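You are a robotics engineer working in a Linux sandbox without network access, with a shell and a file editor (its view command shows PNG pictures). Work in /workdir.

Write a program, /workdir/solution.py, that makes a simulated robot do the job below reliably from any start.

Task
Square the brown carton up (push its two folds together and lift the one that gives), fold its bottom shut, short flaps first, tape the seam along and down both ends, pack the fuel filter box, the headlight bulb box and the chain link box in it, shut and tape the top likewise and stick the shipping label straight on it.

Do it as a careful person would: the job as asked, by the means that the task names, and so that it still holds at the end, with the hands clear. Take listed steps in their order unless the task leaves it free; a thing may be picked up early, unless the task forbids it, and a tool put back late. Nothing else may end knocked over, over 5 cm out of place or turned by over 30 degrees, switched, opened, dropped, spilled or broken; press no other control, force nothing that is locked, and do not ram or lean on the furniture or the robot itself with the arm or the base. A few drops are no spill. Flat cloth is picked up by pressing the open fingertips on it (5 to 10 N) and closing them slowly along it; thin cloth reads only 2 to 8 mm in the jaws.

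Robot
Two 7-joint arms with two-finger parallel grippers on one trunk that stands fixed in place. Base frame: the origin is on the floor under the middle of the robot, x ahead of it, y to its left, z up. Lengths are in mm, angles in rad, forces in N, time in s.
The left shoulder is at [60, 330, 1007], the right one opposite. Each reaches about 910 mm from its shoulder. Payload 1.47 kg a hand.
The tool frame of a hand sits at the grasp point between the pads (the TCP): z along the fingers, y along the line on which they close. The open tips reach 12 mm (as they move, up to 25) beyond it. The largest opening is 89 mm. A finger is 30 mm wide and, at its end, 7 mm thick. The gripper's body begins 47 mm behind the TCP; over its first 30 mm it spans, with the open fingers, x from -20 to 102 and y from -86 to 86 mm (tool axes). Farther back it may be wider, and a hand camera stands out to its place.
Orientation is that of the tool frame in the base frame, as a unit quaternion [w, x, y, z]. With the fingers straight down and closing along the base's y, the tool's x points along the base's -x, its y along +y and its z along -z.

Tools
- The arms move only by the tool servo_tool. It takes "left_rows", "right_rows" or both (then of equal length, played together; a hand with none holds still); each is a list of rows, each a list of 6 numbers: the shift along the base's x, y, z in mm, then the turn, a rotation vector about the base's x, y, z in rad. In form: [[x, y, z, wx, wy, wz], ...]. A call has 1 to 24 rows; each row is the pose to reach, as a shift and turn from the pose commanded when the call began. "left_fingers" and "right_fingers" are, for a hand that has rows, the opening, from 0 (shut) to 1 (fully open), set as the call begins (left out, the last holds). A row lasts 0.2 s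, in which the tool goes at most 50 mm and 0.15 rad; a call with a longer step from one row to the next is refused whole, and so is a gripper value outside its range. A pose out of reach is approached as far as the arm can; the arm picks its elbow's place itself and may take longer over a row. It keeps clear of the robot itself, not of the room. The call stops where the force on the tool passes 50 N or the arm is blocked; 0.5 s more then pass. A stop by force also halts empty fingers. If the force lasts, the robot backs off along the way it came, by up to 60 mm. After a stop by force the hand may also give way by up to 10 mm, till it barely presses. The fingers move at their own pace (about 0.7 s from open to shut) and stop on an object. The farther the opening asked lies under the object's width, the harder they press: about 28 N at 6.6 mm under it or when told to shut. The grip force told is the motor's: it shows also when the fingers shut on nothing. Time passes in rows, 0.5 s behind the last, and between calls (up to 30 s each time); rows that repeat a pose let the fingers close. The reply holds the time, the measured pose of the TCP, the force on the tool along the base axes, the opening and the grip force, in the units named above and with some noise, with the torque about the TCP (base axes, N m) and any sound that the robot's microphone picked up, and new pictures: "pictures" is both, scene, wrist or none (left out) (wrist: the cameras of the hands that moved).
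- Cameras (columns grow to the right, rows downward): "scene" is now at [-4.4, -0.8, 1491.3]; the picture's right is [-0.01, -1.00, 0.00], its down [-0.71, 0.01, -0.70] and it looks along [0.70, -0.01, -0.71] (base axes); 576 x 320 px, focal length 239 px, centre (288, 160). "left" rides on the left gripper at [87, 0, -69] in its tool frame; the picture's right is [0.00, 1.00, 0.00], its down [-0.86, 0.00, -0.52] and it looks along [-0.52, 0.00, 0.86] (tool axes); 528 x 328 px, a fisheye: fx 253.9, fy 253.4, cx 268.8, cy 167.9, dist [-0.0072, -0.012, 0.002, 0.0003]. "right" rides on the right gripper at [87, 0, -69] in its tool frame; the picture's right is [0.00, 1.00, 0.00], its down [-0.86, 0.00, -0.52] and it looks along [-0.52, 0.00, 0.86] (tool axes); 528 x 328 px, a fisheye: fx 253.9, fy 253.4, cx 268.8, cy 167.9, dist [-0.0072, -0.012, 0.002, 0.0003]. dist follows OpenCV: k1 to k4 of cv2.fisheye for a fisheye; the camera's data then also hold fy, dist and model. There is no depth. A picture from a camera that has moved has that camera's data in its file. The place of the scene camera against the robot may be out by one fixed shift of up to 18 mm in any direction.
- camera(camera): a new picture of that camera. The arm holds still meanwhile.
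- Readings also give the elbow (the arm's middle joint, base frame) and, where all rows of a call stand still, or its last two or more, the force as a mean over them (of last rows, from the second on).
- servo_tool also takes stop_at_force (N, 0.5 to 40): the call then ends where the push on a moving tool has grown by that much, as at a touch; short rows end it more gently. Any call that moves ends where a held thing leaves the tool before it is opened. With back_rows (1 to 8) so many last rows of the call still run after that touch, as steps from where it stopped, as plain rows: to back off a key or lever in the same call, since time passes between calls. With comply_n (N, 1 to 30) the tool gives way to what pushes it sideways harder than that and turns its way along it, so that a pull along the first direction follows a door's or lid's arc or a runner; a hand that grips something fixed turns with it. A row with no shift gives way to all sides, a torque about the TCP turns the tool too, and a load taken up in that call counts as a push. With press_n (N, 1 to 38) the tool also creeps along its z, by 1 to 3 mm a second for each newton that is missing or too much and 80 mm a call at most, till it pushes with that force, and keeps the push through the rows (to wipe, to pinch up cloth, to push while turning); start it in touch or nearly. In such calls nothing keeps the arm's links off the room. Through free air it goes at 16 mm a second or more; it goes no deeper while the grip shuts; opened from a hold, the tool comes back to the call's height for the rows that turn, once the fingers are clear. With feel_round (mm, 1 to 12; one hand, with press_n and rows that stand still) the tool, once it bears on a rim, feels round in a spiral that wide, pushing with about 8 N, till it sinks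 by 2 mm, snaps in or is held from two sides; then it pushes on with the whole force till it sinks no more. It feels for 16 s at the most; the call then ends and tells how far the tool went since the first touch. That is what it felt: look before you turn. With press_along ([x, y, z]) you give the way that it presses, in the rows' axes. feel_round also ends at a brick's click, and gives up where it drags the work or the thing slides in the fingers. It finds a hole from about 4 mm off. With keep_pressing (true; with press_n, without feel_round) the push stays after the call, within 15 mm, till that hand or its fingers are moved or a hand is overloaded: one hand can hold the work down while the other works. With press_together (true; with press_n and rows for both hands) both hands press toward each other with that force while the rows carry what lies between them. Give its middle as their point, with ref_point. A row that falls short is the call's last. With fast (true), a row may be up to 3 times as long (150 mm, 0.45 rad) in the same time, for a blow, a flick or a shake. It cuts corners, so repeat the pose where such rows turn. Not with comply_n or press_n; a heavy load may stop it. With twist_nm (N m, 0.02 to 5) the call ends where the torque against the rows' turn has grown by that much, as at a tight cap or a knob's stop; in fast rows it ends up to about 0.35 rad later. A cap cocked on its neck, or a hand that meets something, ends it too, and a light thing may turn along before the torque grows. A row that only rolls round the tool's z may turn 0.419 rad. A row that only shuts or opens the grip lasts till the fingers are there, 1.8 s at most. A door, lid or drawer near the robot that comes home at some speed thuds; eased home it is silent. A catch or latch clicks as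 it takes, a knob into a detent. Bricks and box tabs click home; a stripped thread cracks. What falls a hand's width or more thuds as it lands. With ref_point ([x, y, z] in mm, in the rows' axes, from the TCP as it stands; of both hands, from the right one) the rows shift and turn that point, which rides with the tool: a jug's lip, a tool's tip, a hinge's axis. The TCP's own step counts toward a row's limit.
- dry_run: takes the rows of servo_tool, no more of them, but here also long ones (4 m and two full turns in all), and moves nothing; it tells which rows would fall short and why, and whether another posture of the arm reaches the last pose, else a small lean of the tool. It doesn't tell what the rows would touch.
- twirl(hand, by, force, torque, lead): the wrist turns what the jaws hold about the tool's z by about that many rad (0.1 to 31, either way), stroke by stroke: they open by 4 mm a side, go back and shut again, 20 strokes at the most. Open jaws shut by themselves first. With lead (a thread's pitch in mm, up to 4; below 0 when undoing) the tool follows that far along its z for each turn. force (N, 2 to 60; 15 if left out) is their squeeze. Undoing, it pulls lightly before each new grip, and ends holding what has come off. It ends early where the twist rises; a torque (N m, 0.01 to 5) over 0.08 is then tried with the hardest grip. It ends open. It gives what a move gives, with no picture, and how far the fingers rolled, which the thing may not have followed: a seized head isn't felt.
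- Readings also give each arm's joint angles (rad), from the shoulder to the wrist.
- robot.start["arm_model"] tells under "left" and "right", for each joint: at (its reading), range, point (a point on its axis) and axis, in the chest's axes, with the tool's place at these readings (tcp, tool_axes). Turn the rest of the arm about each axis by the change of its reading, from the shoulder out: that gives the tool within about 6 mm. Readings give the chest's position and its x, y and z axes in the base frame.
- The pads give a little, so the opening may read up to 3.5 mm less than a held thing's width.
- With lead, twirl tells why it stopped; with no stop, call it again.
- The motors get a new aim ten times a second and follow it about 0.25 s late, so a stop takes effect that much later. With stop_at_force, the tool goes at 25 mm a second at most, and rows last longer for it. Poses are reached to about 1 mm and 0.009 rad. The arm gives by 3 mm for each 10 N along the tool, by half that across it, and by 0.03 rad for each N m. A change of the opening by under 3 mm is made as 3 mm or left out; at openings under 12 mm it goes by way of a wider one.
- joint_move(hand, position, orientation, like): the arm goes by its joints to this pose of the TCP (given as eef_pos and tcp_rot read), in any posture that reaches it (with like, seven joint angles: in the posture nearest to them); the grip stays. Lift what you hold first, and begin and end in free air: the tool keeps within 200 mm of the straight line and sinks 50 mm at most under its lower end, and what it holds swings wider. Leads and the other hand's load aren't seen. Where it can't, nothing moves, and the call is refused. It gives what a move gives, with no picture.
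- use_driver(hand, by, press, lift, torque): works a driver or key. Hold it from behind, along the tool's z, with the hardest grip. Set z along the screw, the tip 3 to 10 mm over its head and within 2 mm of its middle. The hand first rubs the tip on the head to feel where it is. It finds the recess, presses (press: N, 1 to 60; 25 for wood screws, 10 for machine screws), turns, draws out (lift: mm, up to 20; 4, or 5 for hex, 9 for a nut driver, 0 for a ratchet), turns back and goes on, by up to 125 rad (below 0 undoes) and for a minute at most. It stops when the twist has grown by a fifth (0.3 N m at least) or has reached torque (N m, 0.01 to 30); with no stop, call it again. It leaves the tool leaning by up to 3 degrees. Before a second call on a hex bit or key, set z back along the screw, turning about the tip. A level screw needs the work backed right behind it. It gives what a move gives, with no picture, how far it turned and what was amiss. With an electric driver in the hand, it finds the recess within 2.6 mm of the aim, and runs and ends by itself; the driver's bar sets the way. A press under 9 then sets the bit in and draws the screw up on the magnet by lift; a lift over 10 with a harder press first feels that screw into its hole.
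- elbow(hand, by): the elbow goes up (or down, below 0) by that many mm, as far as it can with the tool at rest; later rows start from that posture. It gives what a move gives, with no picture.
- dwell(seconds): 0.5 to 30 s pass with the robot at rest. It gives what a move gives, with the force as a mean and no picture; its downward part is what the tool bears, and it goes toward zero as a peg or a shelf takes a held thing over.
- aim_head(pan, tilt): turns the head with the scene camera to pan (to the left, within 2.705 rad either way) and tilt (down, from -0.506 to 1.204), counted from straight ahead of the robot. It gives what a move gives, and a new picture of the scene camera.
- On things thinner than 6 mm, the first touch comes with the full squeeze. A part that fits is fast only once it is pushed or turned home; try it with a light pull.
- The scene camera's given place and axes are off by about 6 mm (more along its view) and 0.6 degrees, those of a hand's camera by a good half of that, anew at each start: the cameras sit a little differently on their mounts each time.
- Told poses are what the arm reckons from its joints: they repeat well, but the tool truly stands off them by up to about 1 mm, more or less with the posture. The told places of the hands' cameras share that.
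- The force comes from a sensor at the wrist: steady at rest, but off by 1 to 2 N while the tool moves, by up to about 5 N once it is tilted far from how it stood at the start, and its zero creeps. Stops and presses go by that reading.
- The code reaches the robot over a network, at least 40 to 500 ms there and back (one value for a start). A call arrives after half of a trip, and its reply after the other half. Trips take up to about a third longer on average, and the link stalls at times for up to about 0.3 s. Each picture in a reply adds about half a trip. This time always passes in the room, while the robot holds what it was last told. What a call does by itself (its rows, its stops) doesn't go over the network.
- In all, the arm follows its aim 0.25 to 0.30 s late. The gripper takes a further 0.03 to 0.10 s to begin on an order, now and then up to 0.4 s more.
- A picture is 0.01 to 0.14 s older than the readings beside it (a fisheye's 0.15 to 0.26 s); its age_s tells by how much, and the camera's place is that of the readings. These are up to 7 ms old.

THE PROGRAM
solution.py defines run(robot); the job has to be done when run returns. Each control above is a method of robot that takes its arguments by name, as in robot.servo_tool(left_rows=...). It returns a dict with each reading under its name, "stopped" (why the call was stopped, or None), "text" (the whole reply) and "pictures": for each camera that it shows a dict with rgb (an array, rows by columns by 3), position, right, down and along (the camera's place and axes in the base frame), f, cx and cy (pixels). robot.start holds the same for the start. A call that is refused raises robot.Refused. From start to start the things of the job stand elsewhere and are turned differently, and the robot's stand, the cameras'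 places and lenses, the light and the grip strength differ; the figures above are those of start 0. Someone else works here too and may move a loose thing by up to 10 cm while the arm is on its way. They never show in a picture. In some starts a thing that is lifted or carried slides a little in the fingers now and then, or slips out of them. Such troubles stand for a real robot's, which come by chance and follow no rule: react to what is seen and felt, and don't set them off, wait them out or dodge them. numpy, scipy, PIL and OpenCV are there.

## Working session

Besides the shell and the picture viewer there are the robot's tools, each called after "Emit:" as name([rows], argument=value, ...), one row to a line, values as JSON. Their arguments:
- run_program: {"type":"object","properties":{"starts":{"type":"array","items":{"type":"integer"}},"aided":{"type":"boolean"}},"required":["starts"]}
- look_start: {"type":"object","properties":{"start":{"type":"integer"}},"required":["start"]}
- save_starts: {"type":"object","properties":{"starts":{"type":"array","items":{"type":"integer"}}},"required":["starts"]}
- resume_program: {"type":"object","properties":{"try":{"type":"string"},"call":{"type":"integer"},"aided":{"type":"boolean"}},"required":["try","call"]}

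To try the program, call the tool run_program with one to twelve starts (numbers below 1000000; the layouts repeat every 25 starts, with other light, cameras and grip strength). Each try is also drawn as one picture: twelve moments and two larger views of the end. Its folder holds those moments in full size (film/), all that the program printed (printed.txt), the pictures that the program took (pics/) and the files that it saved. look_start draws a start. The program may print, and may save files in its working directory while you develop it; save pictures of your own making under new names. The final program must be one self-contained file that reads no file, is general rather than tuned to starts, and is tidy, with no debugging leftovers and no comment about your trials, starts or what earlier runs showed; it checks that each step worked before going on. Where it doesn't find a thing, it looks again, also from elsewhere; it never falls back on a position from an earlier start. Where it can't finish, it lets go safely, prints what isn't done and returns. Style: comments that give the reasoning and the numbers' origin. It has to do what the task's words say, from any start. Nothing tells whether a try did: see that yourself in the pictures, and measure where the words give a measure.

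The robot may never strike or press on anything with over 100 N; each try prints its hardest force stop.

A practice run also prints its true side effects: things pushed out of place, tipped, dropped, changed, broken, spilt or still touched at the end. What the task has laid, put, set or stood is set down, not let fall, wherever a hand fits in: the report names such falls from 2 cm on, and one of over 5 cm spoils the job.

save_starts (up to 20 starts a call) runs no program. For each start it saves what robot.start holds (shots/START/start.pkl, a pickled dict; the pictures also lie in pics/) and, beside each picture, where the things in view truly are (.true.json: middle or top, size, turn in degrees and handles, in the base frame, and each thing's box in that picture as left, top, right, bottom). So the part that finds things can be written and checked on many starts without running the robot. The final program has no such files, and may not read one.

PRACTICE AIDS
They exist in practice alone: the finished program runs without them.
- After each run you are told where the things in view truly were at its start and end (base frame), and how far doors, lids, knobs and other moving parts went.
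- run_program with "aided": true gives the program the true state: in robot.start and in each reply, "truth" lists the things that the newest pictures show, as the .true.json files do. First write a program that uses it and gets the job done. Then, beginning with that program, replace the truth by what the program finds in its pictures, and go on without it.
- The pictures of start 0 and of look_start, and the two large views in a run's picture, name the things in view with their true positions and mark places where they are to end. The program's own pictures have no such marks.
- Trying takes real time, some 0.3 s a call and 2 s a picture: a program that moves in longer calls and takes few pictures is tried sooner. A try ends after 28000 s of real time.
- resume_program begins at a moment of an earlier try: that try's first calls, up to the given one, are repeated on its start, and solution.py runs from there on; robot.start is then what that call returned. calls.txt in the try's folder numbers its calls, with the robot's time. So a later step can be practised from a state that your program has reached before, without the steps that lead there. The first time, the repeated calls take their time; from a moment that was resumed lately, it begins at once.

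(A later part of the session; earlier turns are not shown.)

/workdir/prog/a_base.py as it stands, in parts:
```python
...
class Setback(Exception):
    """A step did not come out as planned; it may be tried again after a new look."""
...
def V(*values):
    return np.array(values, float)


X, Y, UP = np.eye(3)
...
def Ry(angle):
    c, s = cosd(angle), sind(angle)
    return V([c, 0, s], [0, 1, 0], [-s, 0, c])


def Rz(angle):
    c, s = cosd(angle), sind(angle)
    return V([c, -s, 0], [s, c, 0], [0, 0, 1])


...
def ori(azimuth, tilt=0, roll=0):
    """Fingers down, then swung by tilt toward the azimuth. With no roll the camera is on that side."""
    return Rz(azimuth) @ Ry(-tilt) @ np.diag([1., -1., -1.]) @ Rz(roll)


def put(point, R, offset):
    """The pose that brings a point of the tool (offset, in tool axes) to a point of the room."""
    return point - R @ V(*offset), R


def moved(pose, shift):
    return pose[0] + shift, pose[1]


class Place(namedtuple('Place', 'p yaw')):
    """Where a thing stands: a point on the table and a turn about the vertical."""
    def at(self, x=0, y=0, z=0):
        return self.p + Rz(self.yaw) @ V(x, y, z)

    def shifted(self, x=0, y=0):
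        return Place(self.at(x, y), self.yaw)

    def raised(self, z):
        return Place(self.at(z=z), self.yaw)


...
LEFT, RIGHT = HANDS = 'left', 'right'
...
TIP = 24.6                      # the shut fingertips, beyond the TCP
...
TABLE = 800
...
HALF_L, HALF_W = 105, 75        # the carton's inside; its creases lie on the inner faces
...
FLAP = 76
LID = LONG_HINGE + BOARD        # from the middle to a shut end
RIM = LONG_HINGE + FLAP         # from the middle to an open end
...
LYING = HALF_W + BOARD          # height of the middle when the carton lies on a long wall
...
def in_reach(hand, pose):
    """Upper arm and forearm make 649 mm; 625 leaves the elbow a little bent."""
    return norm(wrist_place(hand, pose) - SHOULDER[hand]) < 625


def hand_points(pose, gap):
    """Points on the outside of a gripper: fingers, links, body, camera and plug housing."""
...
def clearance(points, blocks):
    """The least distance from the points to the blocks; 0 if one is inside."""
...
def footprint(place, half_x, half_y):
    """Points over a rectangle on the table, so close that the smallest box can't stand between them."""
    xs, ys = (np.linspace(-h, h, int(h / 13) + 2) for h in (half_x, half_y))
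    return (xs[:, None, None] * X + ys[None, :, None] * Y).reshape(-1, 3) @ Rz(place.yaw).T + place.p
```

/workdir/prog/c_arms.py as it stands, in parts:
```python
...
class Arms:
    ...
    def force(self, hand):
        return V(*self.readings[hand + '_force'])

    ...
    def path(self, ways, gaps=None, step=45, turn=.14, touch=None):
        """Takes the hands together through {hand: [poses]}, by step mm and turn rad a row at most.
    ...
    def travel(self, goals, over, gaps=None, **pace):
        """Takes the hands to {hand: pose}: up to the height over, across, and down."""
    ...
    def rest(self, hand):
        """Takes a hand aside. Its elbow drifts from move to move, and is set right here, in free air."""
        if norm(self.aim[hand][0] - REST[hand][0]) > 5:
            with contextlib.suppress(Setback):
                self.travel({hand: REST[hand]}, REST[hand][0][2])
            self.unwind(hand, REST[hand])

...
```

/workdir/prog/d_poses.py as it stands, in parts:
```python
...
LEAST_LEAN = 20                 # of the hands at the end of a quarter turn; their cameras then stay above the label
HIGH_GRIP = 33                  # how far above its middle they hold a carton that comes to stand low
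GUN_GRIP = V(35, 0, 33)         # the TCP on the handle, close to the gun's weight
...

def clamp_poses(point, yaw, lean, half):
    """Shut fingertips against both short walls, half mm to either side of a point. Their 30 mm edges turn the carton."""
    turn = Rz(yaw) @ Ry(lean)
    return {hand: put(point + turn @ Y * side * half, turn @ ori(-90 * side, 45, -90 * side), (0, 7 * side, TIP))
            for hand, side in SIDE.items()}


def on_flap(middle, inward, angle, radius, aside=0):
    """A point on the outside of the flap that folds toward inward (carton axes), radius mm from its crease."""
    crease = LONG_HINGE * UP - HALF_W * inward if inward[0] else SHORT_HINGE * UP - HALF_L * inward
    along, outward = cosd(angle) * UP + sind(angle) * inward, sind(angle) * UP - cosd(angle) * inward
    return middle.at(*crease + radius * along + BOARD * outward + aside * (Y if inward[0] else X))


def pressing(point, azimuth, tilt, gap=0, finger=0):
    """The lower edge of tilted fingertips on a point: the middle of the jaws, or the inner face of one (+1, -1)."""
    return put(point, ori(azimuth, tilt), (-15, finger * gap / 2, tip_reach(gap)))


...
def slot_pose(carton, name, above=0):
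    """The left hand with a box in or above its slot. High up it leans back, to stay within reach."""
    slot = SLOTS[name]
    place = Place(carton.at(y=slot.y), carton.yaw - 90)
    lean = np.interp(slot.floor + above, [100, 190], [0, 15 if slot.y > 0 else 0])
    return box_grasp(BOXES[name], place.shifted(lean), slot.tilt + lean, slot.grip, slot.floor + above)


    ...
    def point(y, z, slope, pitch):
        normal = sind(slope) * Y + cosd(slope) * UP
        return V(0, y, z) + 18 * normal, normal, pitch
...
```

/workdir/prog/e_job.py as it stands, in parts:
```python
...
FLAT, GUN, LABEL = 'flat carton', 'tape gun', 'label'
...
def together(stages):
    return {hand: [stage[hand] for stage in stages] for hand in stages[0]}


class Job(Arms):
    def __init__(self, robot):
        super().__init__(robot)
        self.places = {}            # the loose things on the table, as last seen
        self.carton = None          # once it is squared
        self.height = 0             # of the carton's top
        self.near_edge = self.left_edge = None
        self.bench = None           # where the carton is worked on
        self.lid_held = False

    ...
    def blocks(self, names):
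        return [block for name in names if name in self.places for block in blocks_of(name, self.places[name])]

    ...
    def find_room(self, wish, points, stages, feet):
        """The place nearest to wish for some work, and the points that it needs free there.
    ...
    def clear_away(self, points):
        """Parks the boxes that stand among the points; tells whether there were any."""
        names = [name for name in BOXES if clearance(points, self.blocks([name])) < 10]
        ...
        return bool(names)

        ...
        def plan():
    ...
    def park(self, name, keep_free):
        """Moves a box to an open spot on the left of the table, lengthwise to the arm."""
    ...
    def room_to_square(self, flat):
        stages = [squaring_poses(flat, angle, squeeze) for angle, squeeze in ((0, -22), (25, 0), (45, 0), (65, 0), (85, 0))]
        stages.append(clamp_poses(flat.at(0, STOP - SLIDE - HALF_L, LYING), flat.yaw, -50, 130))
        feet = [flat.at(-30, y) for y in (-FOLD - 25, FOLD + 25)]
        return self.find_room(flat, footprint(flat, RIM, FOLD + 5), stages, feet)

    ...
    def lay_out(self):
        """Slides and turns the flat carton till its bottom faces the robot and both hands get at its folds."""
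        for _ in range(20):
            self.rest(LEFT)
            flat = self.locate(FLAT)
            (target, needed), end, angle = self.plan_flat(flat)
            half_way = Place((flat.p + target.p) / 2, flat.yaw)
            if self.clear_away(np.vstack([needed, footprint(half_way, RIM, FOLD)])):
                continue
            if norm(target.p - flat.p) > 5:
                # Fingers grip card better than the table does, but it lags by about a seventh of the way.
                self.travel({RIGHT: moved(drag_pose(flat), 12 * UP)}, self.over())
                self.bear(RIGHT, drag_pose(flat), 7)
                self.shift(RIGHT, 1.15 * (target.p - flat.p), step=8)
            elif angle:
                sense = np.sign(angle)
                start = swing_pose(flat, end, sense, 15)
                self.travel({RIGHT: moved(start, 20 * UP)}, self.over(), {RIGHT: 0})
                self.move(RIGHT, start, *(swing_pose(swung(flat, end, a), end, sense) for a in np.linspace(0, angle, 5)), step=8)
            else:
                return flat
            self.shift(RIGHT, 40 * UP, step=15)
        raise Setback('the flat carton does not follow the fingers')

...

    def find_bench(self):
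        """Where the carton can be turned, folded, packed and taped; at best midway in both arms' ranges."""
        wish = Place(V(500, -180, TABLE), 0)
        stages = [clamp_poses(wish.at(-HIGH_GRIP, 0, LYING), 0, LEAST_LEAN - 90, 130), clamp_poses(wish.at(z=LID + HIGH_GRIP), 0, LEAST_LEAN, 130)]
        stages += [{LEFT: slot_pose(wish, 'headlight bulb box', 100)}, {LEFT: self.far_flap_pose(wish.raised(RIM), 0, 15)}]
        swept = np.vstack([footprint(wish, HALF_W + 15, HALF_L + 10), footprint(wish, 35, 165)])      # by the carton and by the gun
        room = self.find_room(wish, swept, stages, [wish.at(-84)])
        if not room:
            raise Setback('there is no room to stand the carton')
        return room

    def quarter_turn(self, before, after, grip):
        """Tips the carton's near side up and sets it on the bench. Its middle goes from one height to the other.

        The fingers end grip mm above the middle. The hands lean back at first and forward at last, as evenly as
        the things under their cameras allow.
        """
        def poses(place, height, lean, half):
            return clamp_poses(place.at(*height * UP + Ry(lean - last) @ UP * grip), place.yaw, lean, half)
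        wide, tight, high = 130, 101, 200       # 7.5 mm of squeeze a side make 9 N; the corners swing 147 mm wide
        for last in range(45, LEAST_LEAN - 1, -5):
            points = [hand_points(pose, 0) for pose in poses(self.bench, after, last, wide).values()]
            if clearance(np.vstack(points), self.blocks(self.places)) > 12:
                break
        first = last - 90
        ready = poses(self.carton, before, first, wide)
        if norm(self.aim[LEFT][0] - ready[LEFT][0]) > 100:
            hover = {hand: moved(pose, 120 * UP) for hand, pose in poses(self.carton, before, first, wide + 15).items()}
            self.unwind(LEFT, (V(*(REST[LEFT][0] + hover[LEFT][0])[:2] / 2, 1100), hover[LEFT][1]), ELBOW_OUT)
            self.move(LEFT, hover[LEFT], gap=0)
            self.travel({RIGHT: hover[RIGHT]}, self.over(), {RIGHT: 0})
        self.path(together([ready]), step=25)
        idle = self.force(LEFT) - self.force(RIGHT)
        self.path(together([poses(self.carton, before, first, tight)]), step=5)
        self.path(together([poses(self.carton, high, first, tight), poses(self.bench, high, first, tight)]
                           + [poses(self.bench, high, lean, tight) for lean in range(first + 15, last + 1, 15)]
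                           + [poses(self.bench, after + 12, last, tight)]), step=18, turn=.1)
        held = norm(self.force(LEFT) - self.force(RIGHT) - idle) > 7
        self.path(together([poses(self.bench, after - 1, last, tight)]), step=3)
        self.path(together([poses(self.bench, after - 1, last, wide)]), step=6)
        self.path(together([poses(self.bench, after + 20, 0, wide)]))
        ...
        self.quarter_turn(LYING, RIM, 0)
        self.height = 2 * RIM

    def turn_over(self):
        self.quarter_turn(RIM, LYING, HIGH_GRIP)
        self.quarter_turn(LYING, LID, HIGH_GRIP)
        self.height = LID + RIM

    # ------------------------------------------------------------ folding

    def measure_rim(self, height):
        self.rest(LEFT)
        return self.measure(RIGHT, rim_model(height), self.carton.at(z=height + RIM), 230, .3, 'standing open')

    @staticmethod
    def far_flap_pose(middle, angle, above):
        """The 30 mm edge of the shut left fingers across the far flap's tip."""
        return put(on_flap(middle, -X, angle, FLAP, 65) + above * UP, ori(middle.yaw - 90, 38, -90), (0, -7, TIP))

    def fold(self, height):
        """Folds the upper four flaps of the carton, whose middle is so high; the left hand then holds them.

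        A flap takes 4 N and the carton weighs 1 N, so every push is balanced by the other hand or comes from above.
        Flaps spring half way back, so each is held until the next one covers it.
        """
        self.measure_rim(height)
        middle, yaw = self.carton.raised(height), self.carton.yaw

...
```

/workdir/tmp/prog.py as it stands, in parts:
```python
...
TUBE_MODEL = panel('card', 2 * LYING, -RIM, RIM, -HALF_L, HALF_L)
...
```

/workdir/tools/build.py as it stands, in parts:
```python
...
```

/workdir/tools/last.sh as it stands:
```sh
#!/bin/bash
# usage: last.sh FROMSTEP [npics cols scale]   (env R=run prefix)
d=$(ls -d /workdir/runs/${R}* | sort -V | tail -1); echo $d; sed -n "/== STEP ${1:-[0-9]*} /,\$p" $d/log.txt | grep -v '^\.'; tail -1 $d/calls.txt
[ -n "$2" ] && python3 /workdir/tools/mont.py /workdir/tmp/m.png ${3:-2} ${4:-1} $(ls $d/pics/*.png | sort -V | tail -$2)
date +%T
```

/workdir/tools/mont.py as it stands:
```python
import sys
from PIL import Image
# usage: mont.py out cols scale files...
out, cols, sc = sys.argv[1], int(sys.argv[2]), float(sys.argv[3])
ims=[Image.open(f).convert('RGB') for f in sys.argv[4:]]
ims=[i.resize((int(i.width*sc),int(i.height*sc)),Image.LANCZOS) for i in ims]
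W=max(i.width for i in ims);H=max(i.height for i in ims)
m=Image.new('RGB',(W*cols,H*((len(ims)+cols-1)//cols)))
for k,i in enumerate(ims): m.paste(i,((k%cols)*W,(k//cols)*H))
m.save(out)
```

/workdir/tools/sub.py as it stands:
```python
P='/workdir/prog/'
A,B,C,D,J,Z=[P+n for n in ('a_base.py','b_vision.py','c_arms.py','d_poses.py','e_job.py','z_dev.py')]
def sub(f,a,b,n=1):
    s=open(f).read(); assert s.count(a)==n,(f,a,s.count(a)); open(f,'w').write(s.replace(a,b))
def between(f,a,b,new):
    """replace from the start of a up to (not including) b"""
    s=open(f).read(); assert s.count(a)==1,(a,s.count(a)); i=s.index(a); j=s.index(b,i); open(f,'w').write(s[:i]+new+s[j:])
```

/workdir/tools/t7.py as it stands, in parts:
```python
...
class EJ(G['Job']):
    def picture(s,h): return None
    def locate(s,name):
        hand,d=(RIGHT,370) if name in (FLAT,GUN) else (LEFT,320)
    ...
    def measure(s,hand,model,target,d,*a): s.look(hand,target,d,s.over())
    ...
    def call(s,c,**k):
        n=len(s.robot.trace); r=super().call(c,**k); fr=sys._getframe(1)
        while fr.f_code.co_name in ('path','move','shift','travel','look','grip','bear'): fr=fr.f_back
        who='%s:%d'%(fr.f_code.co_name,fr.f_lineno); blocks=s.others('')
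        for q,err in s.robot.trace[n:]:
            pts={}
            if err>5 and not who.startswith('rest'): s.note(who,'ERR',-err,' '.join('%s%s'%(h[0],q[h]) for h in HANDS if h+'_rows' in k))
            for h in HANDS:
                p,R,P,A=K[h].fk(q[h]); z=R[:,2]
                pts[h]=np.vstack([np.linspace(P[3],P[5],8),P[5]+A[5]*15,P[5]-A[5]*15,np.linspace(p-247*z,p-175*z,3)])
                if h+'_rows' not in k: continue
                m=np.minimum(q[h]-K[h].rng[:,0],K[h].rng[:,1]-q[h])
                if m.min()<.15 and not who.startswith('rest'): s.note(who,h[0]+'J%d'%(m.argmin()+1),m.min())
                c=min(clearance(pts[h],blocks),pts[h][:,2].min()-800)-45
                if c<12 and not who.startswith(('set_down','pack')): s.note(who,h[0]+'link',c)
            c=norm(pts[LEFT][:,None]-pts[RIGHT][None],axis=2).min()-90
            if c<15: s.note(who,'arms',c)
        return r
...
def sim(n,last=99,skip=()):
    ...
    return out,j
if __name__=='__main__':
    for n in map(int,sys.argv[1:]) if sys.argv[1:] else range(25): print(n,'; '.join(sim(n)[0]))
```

```bash
cd /workdir/tools && python3 - <<'E'
from sub import *
between(J,"    def find_bench(","    # ------------------------------------------------------------ folding",'''    def make_room(self):
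        """Chooses and clears two places: the bench, to fold, pack and tape on, and one to begin quarter turns from.

        The second is turned a little, or the left hand would point straight away from its shoulder, where the wrist locks.
        """
        bench, start = Place(V(500, -180, TABLE), 0), Place(V(510, -250, TABLE), -15)

        def clamps(place, height):
            return [clamp_poses(place.at(z=height + HIGH_GRIP), place.yaw, LEAST_LEAN, 130)]
        working = [{LEFT: slot_pose(bench, 'headlight bulb box', 100)}, {LEFT: far_flap_pose(bench.raised(RIM), 0, 15)}]
        swept = np.vstack([footprint(bench, HALF_W + 15, HALF_L + 10), footprint(bench, 35, 165)])    # by carton and gun
        rooms = [self.find_room(bench, swept, clamps(bench, LID) + working, [bench.at(-84)]),
                 self.find_room(start, footprint(start, RIM + 5, HALF_L + 10), clamps(start, LYING), [start.at(-84, -HALF_L)])]
        if not all(rooms):
            raise Setback('there is no room to stand the carton')
        (self.bench, self.turning_place), needed = zip(*rooms)
        return self.clear_away(np.vstack(needed))

    def carry(self, target, before, after=None, grip=0):
        """Lifts the carton between both hands and sets it on the target. Its middle is at the height before.

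        With after, its new height, the near side is tipped up by a quarter turn, and the fingers end grip mm above the
        middle. The hands lean back at first and forward at last, as evenly as their reach and the things about allow.
        """
        def poses(place, height, lean, half):
            return clamp_poses(place.at(*height * UP + Ry(lean - last) @ UP * grip), place.yaw, lean, half)
        wide, tight = 130, 101          # 7.5 mm of squeeze a side make 9 N
        high = 200                      # the corners swing 147 mm wide
        if after:
            for last in range(45, LEAST_LEAN - 1, -5):
                if all(in_reach(hand, moved(pose, 80 * UP)) and clearance(hand_points(pose, 0), self.blocks(self.places)) > 12
                       for hand, pose in poses(target, after, last, wide).items()):
                    break
            first = last - 90
        else:
            first, last, after = 0, 0, before
        upright = poses(self.carton, before, 0, wide)
        if norm(self.aim[LEFT][0] - upright[LEFT][0]) > 60:
            self.travel(poses(self.carton, before + 60, 0, wide + 10), TABLE + self.height + 40, {LEFT: 0, RIGHT: 0})
        self.path(together([upright, poses(self.carton, before, first, wide)]), step=25)
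        idle = self.force(LEFT) - self.force(RIGHT)
        self.path(together([poses(self.carton, before, first, tight)]), step=5)
        self.path(together([poses(self.carton, high, first, tight), poses(self.carton, high, first / 2, tight),
                            poses(target, high, 0, tight), poses(target, high, last, tight),
                            poses(target, after + 12, last, tight)]), step=18, turn=.1)
        held = norm(self.force(LEFT) - self.force(RIGHT) - idle) > 7
        self.path(together([poses(target, after, last, tight)]), step=3)
        self.path(together([poses(target, after, last, wide), poses(target, after, 0, wide)]), step=6)
        self.carton = target
        if not held:
            raise Setback('the carton was not between the hands')

    def stand_up(self):
        if self.make_room():
            self.measure_tube()
        self.carry(self.turning_place, LYING)
        self.carry(self.bench, LYING, RIM)
        self.height = 2 * RIM

    def turn_over(self):
        self.carry(self.turning_place, RIM)
        self.carry(self.turning_place, RIM, LYING, HIGH_GRIP)
        self.carry(self.bench, LYING, LID, HIGH_GRIP)
        self.height = LID + RIM

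''')
sub(J,'''        self.rest(LEFT)
        self.measure(RIGHT, TUBE_MODEL, self.carton.at(z=self.height), 300, .5, 'squared up')
        del self.places[FLAT]
''','''        self.measure_tube()
        del self.places[FLAT]

    def measure_tube(self):
        self.rest(LEFT)
        self.measure(RIGHT, TUBE_MODEL, self.carton.at(z=self.height), 300, .62, 'squared up')
''')
sub(J,"self.bench = None           # where the carton is worked on","self.bench = self.turning_place = None")
between(J,"    @staticmethod\n    def far_flap_pose","    def fold(self","")
s=open(J).read().replace('self.far_flap_pose','far_flap_pose'); open(J,'w').write(s)
sub(D,"def pressing(",'''def far_flap_pose(middle, angle, above):
    """The 30 mm edge of the shut left fingers across the far flap's tip."""
    return put(on_flap(middle, -X, angle, FLAP, 65) + above * UP, ori(middle.yaw - 90, 38, -90), (0, -7, TIP))


def pressing(''')
sub(J,"flat.yaw, -50, 130","flat.yaw, 0, 130")
sub('t7.py',"if m.min()<.15","if m.min()<.3")
sub('t7.py',"if __name__","""def plan(n):
    o,j=sim(n,5,(3,4)); print(n,j.bench.p[:2],j.turning_place.p[:2],'; '.join(o)) if j.bench else print(n,o)
if __name__""")
sub('t7.py',"    def picture(s,h): return None","    def picture(s,h): return None\n    def park(s,name,k): print('P:'+name[:4],end=' '); super().park(name,k)")
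sub('t7.py',"not who.startswith(('set_down','pack'))","not who.startswith(('set_down','pack','rest'))")
E
python3 build.py; python3 -c "
from t7 import *
for n in range(25): plan(n)"
```

```text
0 [ 540. -170.] [ 560. -220.] 5:carry:984 ERR -39 l[ 0.2  1.4  2.2  0.5  1.9 -1.6 -2.1] r[-0.3  0.3  0.   1.5  0.7  1.8 -0.1]; 5:carry:983 lJ2 0.29 ; 5:carry:984 lJ6 0.052 ; 5:carry:988 ERR -9.6 l[ 0.2  1.6  2.4  0.6  1.6 -1.6 -2.2] r[-0.3  0.4  0.   1.7  0.7  1.5 -0.3]; 5:carry:988 lJ6 0.05 ; 5:carry:989 ERR -5.1 l[ 0.2  1.7  2.4  0.6  1.6 -1.6 -2.2] r[-0.3  0.5  0.   1.7  0.7  1.5 -0.4]; 5:carry:989 lJ6 0.05 ; 5:carry:989 lJ2 0.23 
1 [ 490. -200.] [ 520. -250.] 5:carry:981 rJ4 0.3 ; 5:carry:983 rJ4 0.27 ; 5:carry:984 rJ4 0.27 
2 [ 490. -220.] [ 510. -250.] 5:carry:981 rJ4 0.28 ; 5:carry:983 rJ4 0.26 ; 5:carry:984 rJ4 0.25 
P:fuel 3 [ 540. -170.] [ 560. -220.] 5:carry:984 ERR -93 l[ 0.2  1.5  2.4  0.5  1.9 -1.6 -1.8] r[-0.3  0.7  0.   1.1  0.7  2.1  0.2]; 5:carry:984 lJ6 0.05 ; 5:carry:988 ERR -67 l[ 0.2  1.7  2.4  0.5  1.8 -1.6 -2. ] r[-0.2  0.8 -0.   1.3  0.6  1.9  0. ]; 5:carry:988 lJ6 0.051 ; 5:carry:989 ERR -68 l[ 0.2  1.7  2.4  0.5  1.8 -1.6 -2. ] r[-0.2  0.8 -0.   1.3  0.6  1.9  0. ]; 5:carry:989 lJ6 0.05 
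4 [ 500. -190.] [ 520. -250.] 5:carry:981 rJ4 0.3 ; 5:carry:983 rJ4 0.27 ; 5:carry:984 rJ4 0.27 ; 5:carry:983 lJ7 0.26 ; 5:carry:984 lJ7 0.29 
P:fuel 5 [ 500. -210.] [ 510. -250.] 5:carry:981 rJ4 0.28 ; 5:carry:983 rJ4 0.25 ; 5:carry:984 rJ4 0.25 
6 [ 500. -200.] [ 510. -250.] 5:carry:981 rJ4 0.28 ; 5:carry:983 rJ4 0.26 ; 5:carry:984 rJ4 0.25 
P:head P:chai 7 [ 540. -170.] [ 560. -220.] 2:close_in:17 ERR -15 l[ 0.6  1.1  0.3  0.2 -0.2  1.8  0.9]; 2:close_in:17 lJ4 0.05 ; 2:pick_box:812 ERR -8.2 l[ 0.6  1.4  0.3 -0.  -0.3  1.8  0.8]; 2:pick_box:812 lJ4 0.05 ; 2:pick_box:813 ERR -20 l[ 0.6  1.5  0.3 -0.  -0.3  1.7  0.8]; 2:pick_box:813 lJ4 0.05 ; 2:take:820 ERR -20 l[ 0.6  1.5  0.4 -0.  -0.4  1.7  0.8]; 2:take:820 lJ4 0.05 ; 2:take:822 ERR -20 l[ 0.6  1.5  0.4 -0.  -0.4  1.7  0.8]; 2:take:822 lJ4 0.05 ; 2:take:825 ERR -18 l[ 0.6  1.5  0.4 -0.  -0.4  1.7  0.8]; 2:take:825 lJ4 0.05 ; 2:park:849 lJ4 0.05 ; 2:park:849 ERR -17 l[ 0.6  1.   0.3  0.4 -0.2  1.8  0.9]; 5:carry:984 ERR -5.4 l[0.3 1.2 0.6 0.3 0.3 1.8 0.5] r[-0.6  0.2  0.2  1.7  0.7  1.6 -0.1]
P:fuel 8 [ 460. -170.] [ 510. -250.] 5:carry:981 rJ4 0.28 ; 5:carry:983 rJ4 0.26 ; 5:carry:984 rJ4 0.23 ; 5:carry:981 lJ7 0.19 ; 5:carry:983 lJ7 0.13 ; 5:carry:984 lJ7 0.17 ; 5:carry:984 rlink 8.8 ; 5:carry:988 rlink 8.8 
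P:fuel 9 [ 500. -210.] [ 510. -250.] 5:carry:981 rJ4 0.28 ; 5:carry:983 rJ4 0.25 ; 5:carry:984 rJ4 0.25 
P:chai P:head 10 [ 500. -180.] [ 520. -290.] 5:carry:984 llink -13 ; 5:carry:988 llink -21 ; 5:carry:989 llink -16 ; 5:carry:983 lJ7 0.27 ; 5:carry:984 lJ7 0.3 ; 5:carry:984 lJ6 0.05 ; 5:carry:984 ERR -47 l[ 0.2  1.4  2.3  0.6  1.9 -1.6 -1.9] r[-0.5  0.3  0.3  1.6  0.6  1.9 -0. ]; 5:carry:984 rlink -33 ; 5:carry:988 lJ6 0.051 ; 5:carry:988 rlink -33 ; 5:carry:989 lJ6 0.084 ; 5:carry:989 rlink -27 ; 5:carry:989 lJ2 0.29 
P:fuel 11 [ 540. -170.] [ 560. -220.] 5:carry:984 ERR -5.5 l[0.3 1.2 0.6 0.3 0.3 1.8 0.5] r[-0.6  0.2  0.2  1.7  0.7  1.6 -0.1]
P:fuel 12 [ 500. -180.] [ 520. -250.] 5:carry:981 rJ4 0.3 ; 5:carry:983 rJ4 0.26 ; 5:carry:984 rJ4 0.26 ; 5:carry:984 lJ6 0.05 ; 5:carry:984 ERR -48 l[ 0.2  1.4  2.3  0.6  1.9 -1.6 -1.9] r[-0.5  0.3  0.2  1.6  0.6  1.9 -0. ]; 5:carry:984 rlink 7 ; 5:carry:988 lJ6 0.051 ; 5:carry:988 rlink 7 ; 5:carry:989 lJ6 0.084 ; 5:carry:989 lJ2 0.29 
13 [ 490. -220.] [ 510. -250.] 5:carry:981 rJ4 0.28 ; 5:carry:983 rJ4 0.26 ; 5:carry:984 rJ4 0.25 
P:fuel 14 [ 540. -170.] [ 560. -220.] 5:carry:984 ERR -5.5 l[0.3 1.2 0.5 0.3 0.4 1.8 0.5] r[-0.7  0.2  0.3  1.8  0.7  1.6 -0.1]
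P:fuel 15 [ 490. -220.] [ 520. -250.] 2:carry:980 ERR -6.7 l[0.5 0.  0.4 2.2 0.8 0.2 0.6] r[-0.4  1.   0.2  0.5  0.5  2.1 -0.6]; 5:carry:981 rJ4 0.29 ; 5:carry:983 rJ4 0.26 ; 5:carry:984 rJ4 0.26 
P:fuel 16 [ 490. -180.] [ 510. -250.] 5:carry:981 rJ4 0.28 ; 5:carry:983 rJ4 0.25 ; 5:carry:984 rJ4 0.25 ; 5:carry:984 rlink 7 ; 5:carry:988 rlink 7 
17 [ 490. -200.] [ 520. -250.] 5:carry:981 rJ4 0.3 ; 5:carry:983 rJ4 0.27 ; 5:carry:984 rJ4 0.27 
18 [ 500. -180.] [ 510. -250.] 5:carry:981 rJ4 0.28 ; 5:carry:983 rJ4 0.26 ; 5:carry:984 rJ4 0.25 ; 5:carry:984 rlink 11 ; 5:carry:988 rlink 11 
19 [ 450. -230.] [ 510. -250.] 5:carry:981 rJ4 0.28 ; 5:carry:983 rJ4 0.26 ; 5:carry:984 rJ4 0.23 
20 [ 490. -180.] [ 520. -250.] 5:carry:981 rJ4 0.3 ; 5:carry:983 rJ4 0.27 ; 5:carry:984 rJ4 0.27 ; 5:carry:984 rlink 7.9 ; 5:carry:988 rlink 7.9 
P:fuel 21 [ 490. -190.] [ 510. -240.] 5:carry:981 rJ4 0.26 ; 5:carry:983 rJ4 0.24 ; 5:carry:984 rJ4 0.22 ; 5:carry:981 lJ7 0.3 ; 5:carry:983 lJ7 0.24 ; 5:carry:984 lJ7 0.28 
22 [ 450. -220.] [ 510. -250.] 5:carry:981 rJ4 0.28 ; 5:carry:983 rJ4 0.26 ; 5:carry:984 rJ4 0.24 
P:fuel 23 [ 500. -180.] [ 510. -250.] 5:carry:981 rJ4 0.28 ; 5:carry:983 rJ4 0.25 ; 5:carry:984 rJ4 0.25 
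24 [ 470. -220.] [ 510. -250.] 5:carry:981 rJ4 0.28 ; 5:carry:983 rJ4 0.26 ; 5:carry:984 rJ4 0.23 ; 5:carry:984 lJ6 0.17 
```

```bash
cd /workdir
cd tools && python3 - <<'E'
from sub import *
between(D,"def clamp_poses(","def on_flap(",'''def clamp_poses(point, yaw, lean, half):
    """Shut fingertips against both short walls, half mm to either side of a point.

    The left ones bear with one corner, as a pivot; the right ones with a 30 mm edge, which turns the carton as they lean.
    """
    axis = Rz(yaw) @ Y
    return {LEFT: put(point + half * axis, ori(yaw - 90, 42, -70), (15, 7, TIP)),
            RIGHT: put(point - half * axis, Rz(yaw) @ Ry(lean) @ ori(90, 45, 90), (0, -7, TIP))}


''')
sub(D,"HIGH_GRIP = 33 ","HIGH_GRIP = 15 ")
between(J,"    def make_room(","    # ------------------------------------------------------------ folding",'''    def find_bench(self):
        """Where the carton can be turned, folded, packed and taped; at best midway in both arms' ranges."""
        wish = Place(V(500, -180, TABLE), 0)
        stages = [clamp_poses(wish.at(z=LID + HIGH_GRIP), 0, LEAST_LEAN, 130),
                  {LEFT: slot_pose(wish, 'headlight bulb box', 100)}, {LEFT: far_flap_pose(wish.raised(RIM), 0, 15)}]
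        swept = np.vstack([footprint(wish.shifted(-20), 110, HALF_L + 10), footprint(wish, 35, 165)])   # by carton and gun
        room = self.find_room(wish, swept, stages, [wish.at(-84)])
        if not room:
            raise Setback('there is no room to stand the carton')
        return room

    def quarter_turn(self, before, after, grip=0):
        """Tips the carton's near side up and sets it on the bench. Its middle goes from one height to the other.

        The fingers end grip mm above the middle. The right hand leans back at first and forward at last, as evenly
        as the things under its camera allow.
        """
        def poses(place, height, lean, half):
            return clamp_poses(place.at(*height * UP + Ry(lean - last) @ UP * grip), place.yaw, lean, half)
        wide, tight = 130, 100          # 8 mm of squeeze a side make 10 N
        high = 200                      # the corners swing 147 mm wide
        for last in range(40, LEAST_LEAN - 1, -5):
            if clearance(hand_points(poses(self.bench, after, last, wide)[RIGHT], 0), self.blocks(self.places)) > 12:
                break
        first = last - 90
        ready = poses(self.carton, before, first, wide)
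        if norm(self.aim[LEFT][0] - ready[LEFT][0]) > 60:
            self.travel(poses(self.carton, before + 60, -20, wide + 10), TABLE + self.height + 50, {LEFT: 0, RIGHT: 0})
        self.path(together([poses(self.carton, before, -20, wide), ready]), step=25)
        idle = self.force(LEFT)
        self.path(together([poses(self.carton, before, first, tight)]), step=5)
        self.path(together([poses(self.carton, high, first, tight)]
                           + [poses(self.bench, high, lean, tight) for lean in range(first, last + 1, 15)]
                           + [poses(self.bench, after + 12, last, tight)]), step=18, turn=.1)
        held = norm(self.force(LEFT) - idle) > 4
        self.path(together([poses(self.bench, after, last, tight)]), step=3)
        self.path(together([poses(self.bench, after, last, wide)]), step=6)
        self.carton = self.bench
        if not held:
            raise Setback('the carton was not between the hands')

    def stand_up(self):
        self.bench, needed = self.find_bench()
        if self.clear_away(needed):
            self.measure_tube()
        self.quarter_turn(LYING, RIM)
        self.height = 2 * RIM

    def turn_over(self):
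        self.quarter_turn(RIM, LYING)
        self.quarter_turn(LYING, LID, HIGH_GRIP)
        self.height = LID + RIM

''')
sub(J,"self.bench = self.turning_place = None","self.bench = None           # where the carton is worked on")
sub('t7.py',"j.turning_place.p[:2],","")
E
python3 build.py; python3 -c "
from t7 import *
for n in range(25): plan(n)"; python3 build.py 2 3 040
```

```text
0 [ 540. -170.] 
1 [ 500. -190.] 
2 [ 500. -180.] 
P:fuel 3 [ 540. -170.] 
4 [ 500. -180.] 2:quarter_turn:976 rJ7 0.28 ; 2:quarter_turn:976 rJ6 0.05 ; 2:quarter_turn:976 rJ5 0.05 ; 2:quarter_turn:976 ERR -1.2e+02 l[ 0.6  0.1 -0.   2.   0.9  0.8 -0.3] r[ 2.3 -1.1 -1.8  1.2  3.  -1.6 -2.5]; 2:quarter_turn:980 ERR -1e+02 l[ 0.6  0.2 -0.   2.1  1.   0.7 -0.5] r[ 2.4 -1.2 -2.   1.2  3.  -1.6 -2.6]; 2:quarter_turn:980 rJ5 0.05 ; 2:quarter_turn:981 ERR -1.1e+02 l[ 0.5  0.1 -0.   2.1  1.   0.8 -0.6] r[ 2.3 -1.2 -2.   1.2  3.  -1.6 -2.7]; 2:quarter_turn:981 rJ5 0.05 ; 5:quarter_turn:973 ERR -96 l[ 0.5  0.1 -0.   2.1  1.   0.8 -0.6] r[ 2.3 -1.2 -2.   1.2  3.  -1.6 -2.8]; 5:quarter_turn:973 rJ5 0.05 ; 5:quarter_turn:973 rJ7 0.05 ; 5:quarter_turn:975 rJ7 0.064 ; 5:quarter_turn:976 rJ7 0.17 ; 5:quarter_turn:976 rJ6 0.05 ; 5:quarter_turn:976 rJ5 0.05 ; 5:quarter_turn:976 ERR -1.2e+02 l[ 0.6  0.1 -0.   2.   0.9  0.8 -0.3] r[ 2.3 -1.1 -1.8  1.2  3.  -1.6 -2.5]; 5:quarter_turn:980 ERR -1e+02 l[ 0.6  0.3  0.   2.1  1.1  0.7 -0.6] r[ 2.4 -1.2 -2.1  1.1  3.  -1.6 -2.7]; 5:quarter_turn:980 rJ5 0.05 ; 5:quarter_turn:981 ERR -1e+02 l[ 0.5  0.2 -0.   2.1  1.1  0.7 -0.7] r[ 2.4 -1.2 -2.1  1.1  3.  -1.6 -2.7]; 5:quarter_turn:981 rJ5 0.05 
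P:fuel 5 [ 500. -210.] 
6 [ 490. -190.] 
P:head P:chai 7 [ 540. -170.] 2:close_in:17 ERR -15 l[ 0.6  1.1  0.3  0.2 -0.2  1.8  0.9]; 2:close_in:17 lJ4 0.05 ; 2:pick_box:815 ERR -8.2 l[ 0.6  1.4  0.3 -0.  -0.3  1.8  0.8]; 2:pick_box:815 lJ4 0.05 ; 2:pick_box:816 ERR -20 l[ 0.6  1.5  0.3 -0.  -0.3  1.7  0.8]; 2:pick_box:816 lJ4 0.05 ; 2:take:823 ERR -20 l[ 0.6  1.5  0.4 -0.  -0.4  1.7  0.8]; 2:take:823 lJ4 0.05 ; 2:take:825 ERR -20 l[ 0.6  1.5  0.4 -0.  -0.4  1.7  0.8]; 2:take:825 lJ4 0.05 ; 2:take:828 ERR -18 l[ 0.6  1.5  0.4 -0.  -0.4  1.7  0.8]; 2:take:828 lJ4 0.05 ; 2:park:852 lJ4 0.05 ; 2:park:852 ERR -17 l[ 0.6  1.   0.3  0.4 -0.2  1.8  0.9]
P:fuel 8 [ 500. -200.] 
P:fuel 9 [ 490. -180.] 
P:chai P:head 10 [ 500. -180.] 
P:fuel 11 [ 540. -170.] 
P:fuel 12 [ 500. -180.] 
13 [ 500. -180.] 
P:fuel 14 [ 540. -170.] 
P:fuel 15 [ 500. -180.] 
P:fuel 16 [ 500. -180.] 
17 [ 490. -200.] 
18 [ 500. -180.] 2:quarter_turn:973 rJ4 0.29 ; 2:quarter_turn:975 rJ4 0.29 ; 2:quarter_turn:976 rJ4 0.24 
19 [ 440. -240.] 
20 [ 500. -180.] 
P:fuel 21 [ 470. -180.] 
22 [ 460. -230.] 
P:fuel 23 [ 500. -180.] 
24 [ 450. -210.] 
resume try 040_start2 call 56
```

Emit:
resume_program(try="040_start2", call=56, aided=true)

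```text
start 2: the program ran to its end; ended at 150 s after 14 calls; force stops 0; side effects: none; picture: runs/041_start2/film.png
truly, at the start (base frame, mm): brown carton middle [550.0, -185.0, 802.0], turned -90.0 degrees; fuel filter box middle [477.0, 179.0, 822.0], turned -147.0 degrees; brown carton inside top [508.0, -185.0, 878.0], turned -90.0 degrees; headlight bulb box middle [433.0, 63.0, 820.0], turned -59.0 degrees; chain link box middle [627.0, 164.0, 814.0], turned -51.0 degrees; shipping label middle [622.0, 40.0, 875.0], turned -90.0 degrees; brown carton left bottom flap middle [468.0, -155.0, 808.0], turned to 0.0 degrees (shut 90.0, open 0.0); brown carton front bottom flap middle [464.0, -185.0, 802.0], turned to 0.0 degrees (shut 90.0, open 0.0); brown carton back bottom flap middle [464.0, -335.0, 811.0], turned to 0.0 degrees (shut 90.0, open 0.0); brown carton left wall middle [550.0, -155.0, 808.0], turned to 2.0 degrees (shut 90.0, open 0.0); brown carton back wall middle [550.0, -335.0, 811.0], turned to 178.0 degrees (shut 90.0, open 0.0); brown carton left top flap middle [632.0, -155.0, 808.0], turned to 0.0 degrees (shut 90.0, open 0.0); label stand middle [640.0, 40.0, 837.0], turned -90.0 degrees; brown carton front top flap middle [636.0, -185.0, 802.0], turned to 0.0 degrees (shut 90.0, open 0.0); brown carton back top flap middle [636.0, -335.0, 811.0], turned to 0.0 degrees (shut 90.0, open 0.0)
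truly, at the end (base frame, mm): brown carton middle [424.0, -180.0, 924.0], turned -90.0 degrees; fuel filter box middle [477.0, 179.0, 822.0], turned -147.0 degrees; brown carton inside top [501.0, -180.0, 966.0], turned -90.0 degrees; headlight bulb box middle [433.0, 63.0, 820.0], turned -59.0 degrees; chain link box middle [627.0, 164.0, 814.0], turned -51.0 degrees; shipping label middle [622.0, 40.0, 875.0], turned -90.0 degrees; brown carton front bottom flap middle [424.0, -180.0, 1010.0], turned to 0.0 degrees (shut 90.0, open 0.0); brown carton left bottom flap middle [500.0, -73.0, 1006.0], turned to 0.0 degrees (shut 90.0, open 0.0); brown carton right bottom flap middle [501.0, -287.0, 1006.0], turned to 0.0 degrees (shut 90.0, open 0.0); brown carton back bottom flap middle [577.0, -180.0, 1010.0], turned to 0.0 degrees (shut 90.0, open 0.0); brown carton left wall middle [500.0, -73.0, 924.0], turned to 89.6 degrees (shut 90.0, open 0.0); brown carton right wall middle [501.0, -287.0, 924.0], turned to 89.6 degrees (shut 90.0, open 0.0); brown carton back wall middle [577.0, -180.0, 924.0], turned to 90.4 degrees (shut 90.0, open 0.0); brown carton front top flap middle [424.0, -180.0, 838.0], turned to 0.1 degrees (shut 90.0, open 0.0); brown carton left top flap middle [500.0, -73.0, 842.0], turned to 0.0 degrees (shut 90.0, open 0.0); brown carton right top flap middle [501.0, -287.0, 842.0], turned to -0.0 degrees (shut 90.0, open 0.0)
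truly, parts that move: brown carton left bottom flap turns from 90 (shut) to 0 (open) degrees: 0 at the start, 0 to 0 on the way, 0 at the end; brown carton front bottom flap turns from 90 (shut) to 0 (open) degrees: 0 at the start, 0 to 0.1 on the way, 0 at the end; brown carton back bottom flap turns from 90 (shut) to 0 (open) degrees: 0 at the start, 0 to 0 on the way, 0 at the end; brown carton left wall turns from 90 (shut) to 0 (open) degrees: 2 at the start, 2 to 135 on the way, 89.6 at the end; brown carton back wall turns from 90 (shut) to 0 (open) degrees: 178 at the start, 45 to 178 on the way, 90.4 at the end; brown carton left top flap turns from 90 (shut) to 0 (open) degrees: 0 at the start, 0 to 0 on the way, 0 at the end; brown carton front top flap turns from 90 (shut) to 0 (open) degrees: 0 at the start, 0 to 12.1 on the way, 0.1 at the end; brown carton back top flap turns from 90 (shut) to 0 (open) degrees: 0 at the start, -0.3 to 0 on the way, -0.3 at the end
SETBACK fold the bottom shut the carton is not seen standing open
```

```bash
cd /workdir && tools/last.sh 2 2 2 1
```

```text
/workdir/runs/041_start2
== STEP 2 stand it bottom up call 56 116s
 58 quarter_turn:973   L[510,-139,889|F -0.3,-0.2,0.1|g0] R[508,-446,887|F -1.6,-0.8,1.5|g0]   
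 59 quarter_turn:975   L[513,-165,889|F -0.5,8.2,1.8|g0] R[508,-422,887|F -1.9,-8.4,0.9|g0] lw83 C 522,-286,802 y-92 t0  
 60 quarter_turn:976   L[491,-50,1010|F 0.0,7.9,-0.9|g0] R[500,-308,1013|F -0.4,-9.2,0.7|g0] lw90 C 448,-181,945 y-90 t45  
 61 quarter_turn:976   L[492,-50,946|F 0.1,8.9,1.1|g0] R[508,-308,946|F -0.2,-9.4,0.9|g0] lw91 C 427,-180,922 y-90 t81  
 62 quarter_turn:980   L[493,-50,936|F 1.5,8.7,2.7|g0] R[509,-308,936|F 1.1,-9.0,3.2|g0] ftf12 lw91 C 427,-180,922 y-91 t88  
 63 quarter_turn:981   L[489,-25,934|F -0.1,-0.2,0.2|g0] R[508,-332,934|F -0.2,-0.1,0.1|g0] lw90 C 424,-180,924 y-90 t90  
== STEP 3 fold the bottom shut call 63 137s
 # match carton 0.11 475.3,-178.0 -2.0 moved -24.7,2.0
 # match carton 0.16 621.3,-106.4 -3.2 moved 121.3,73.6
!! SETBACK fold the bottom shut the carton is not seen standing open
 70 dev:0     
70 149.3 s camera
02:48:43
```

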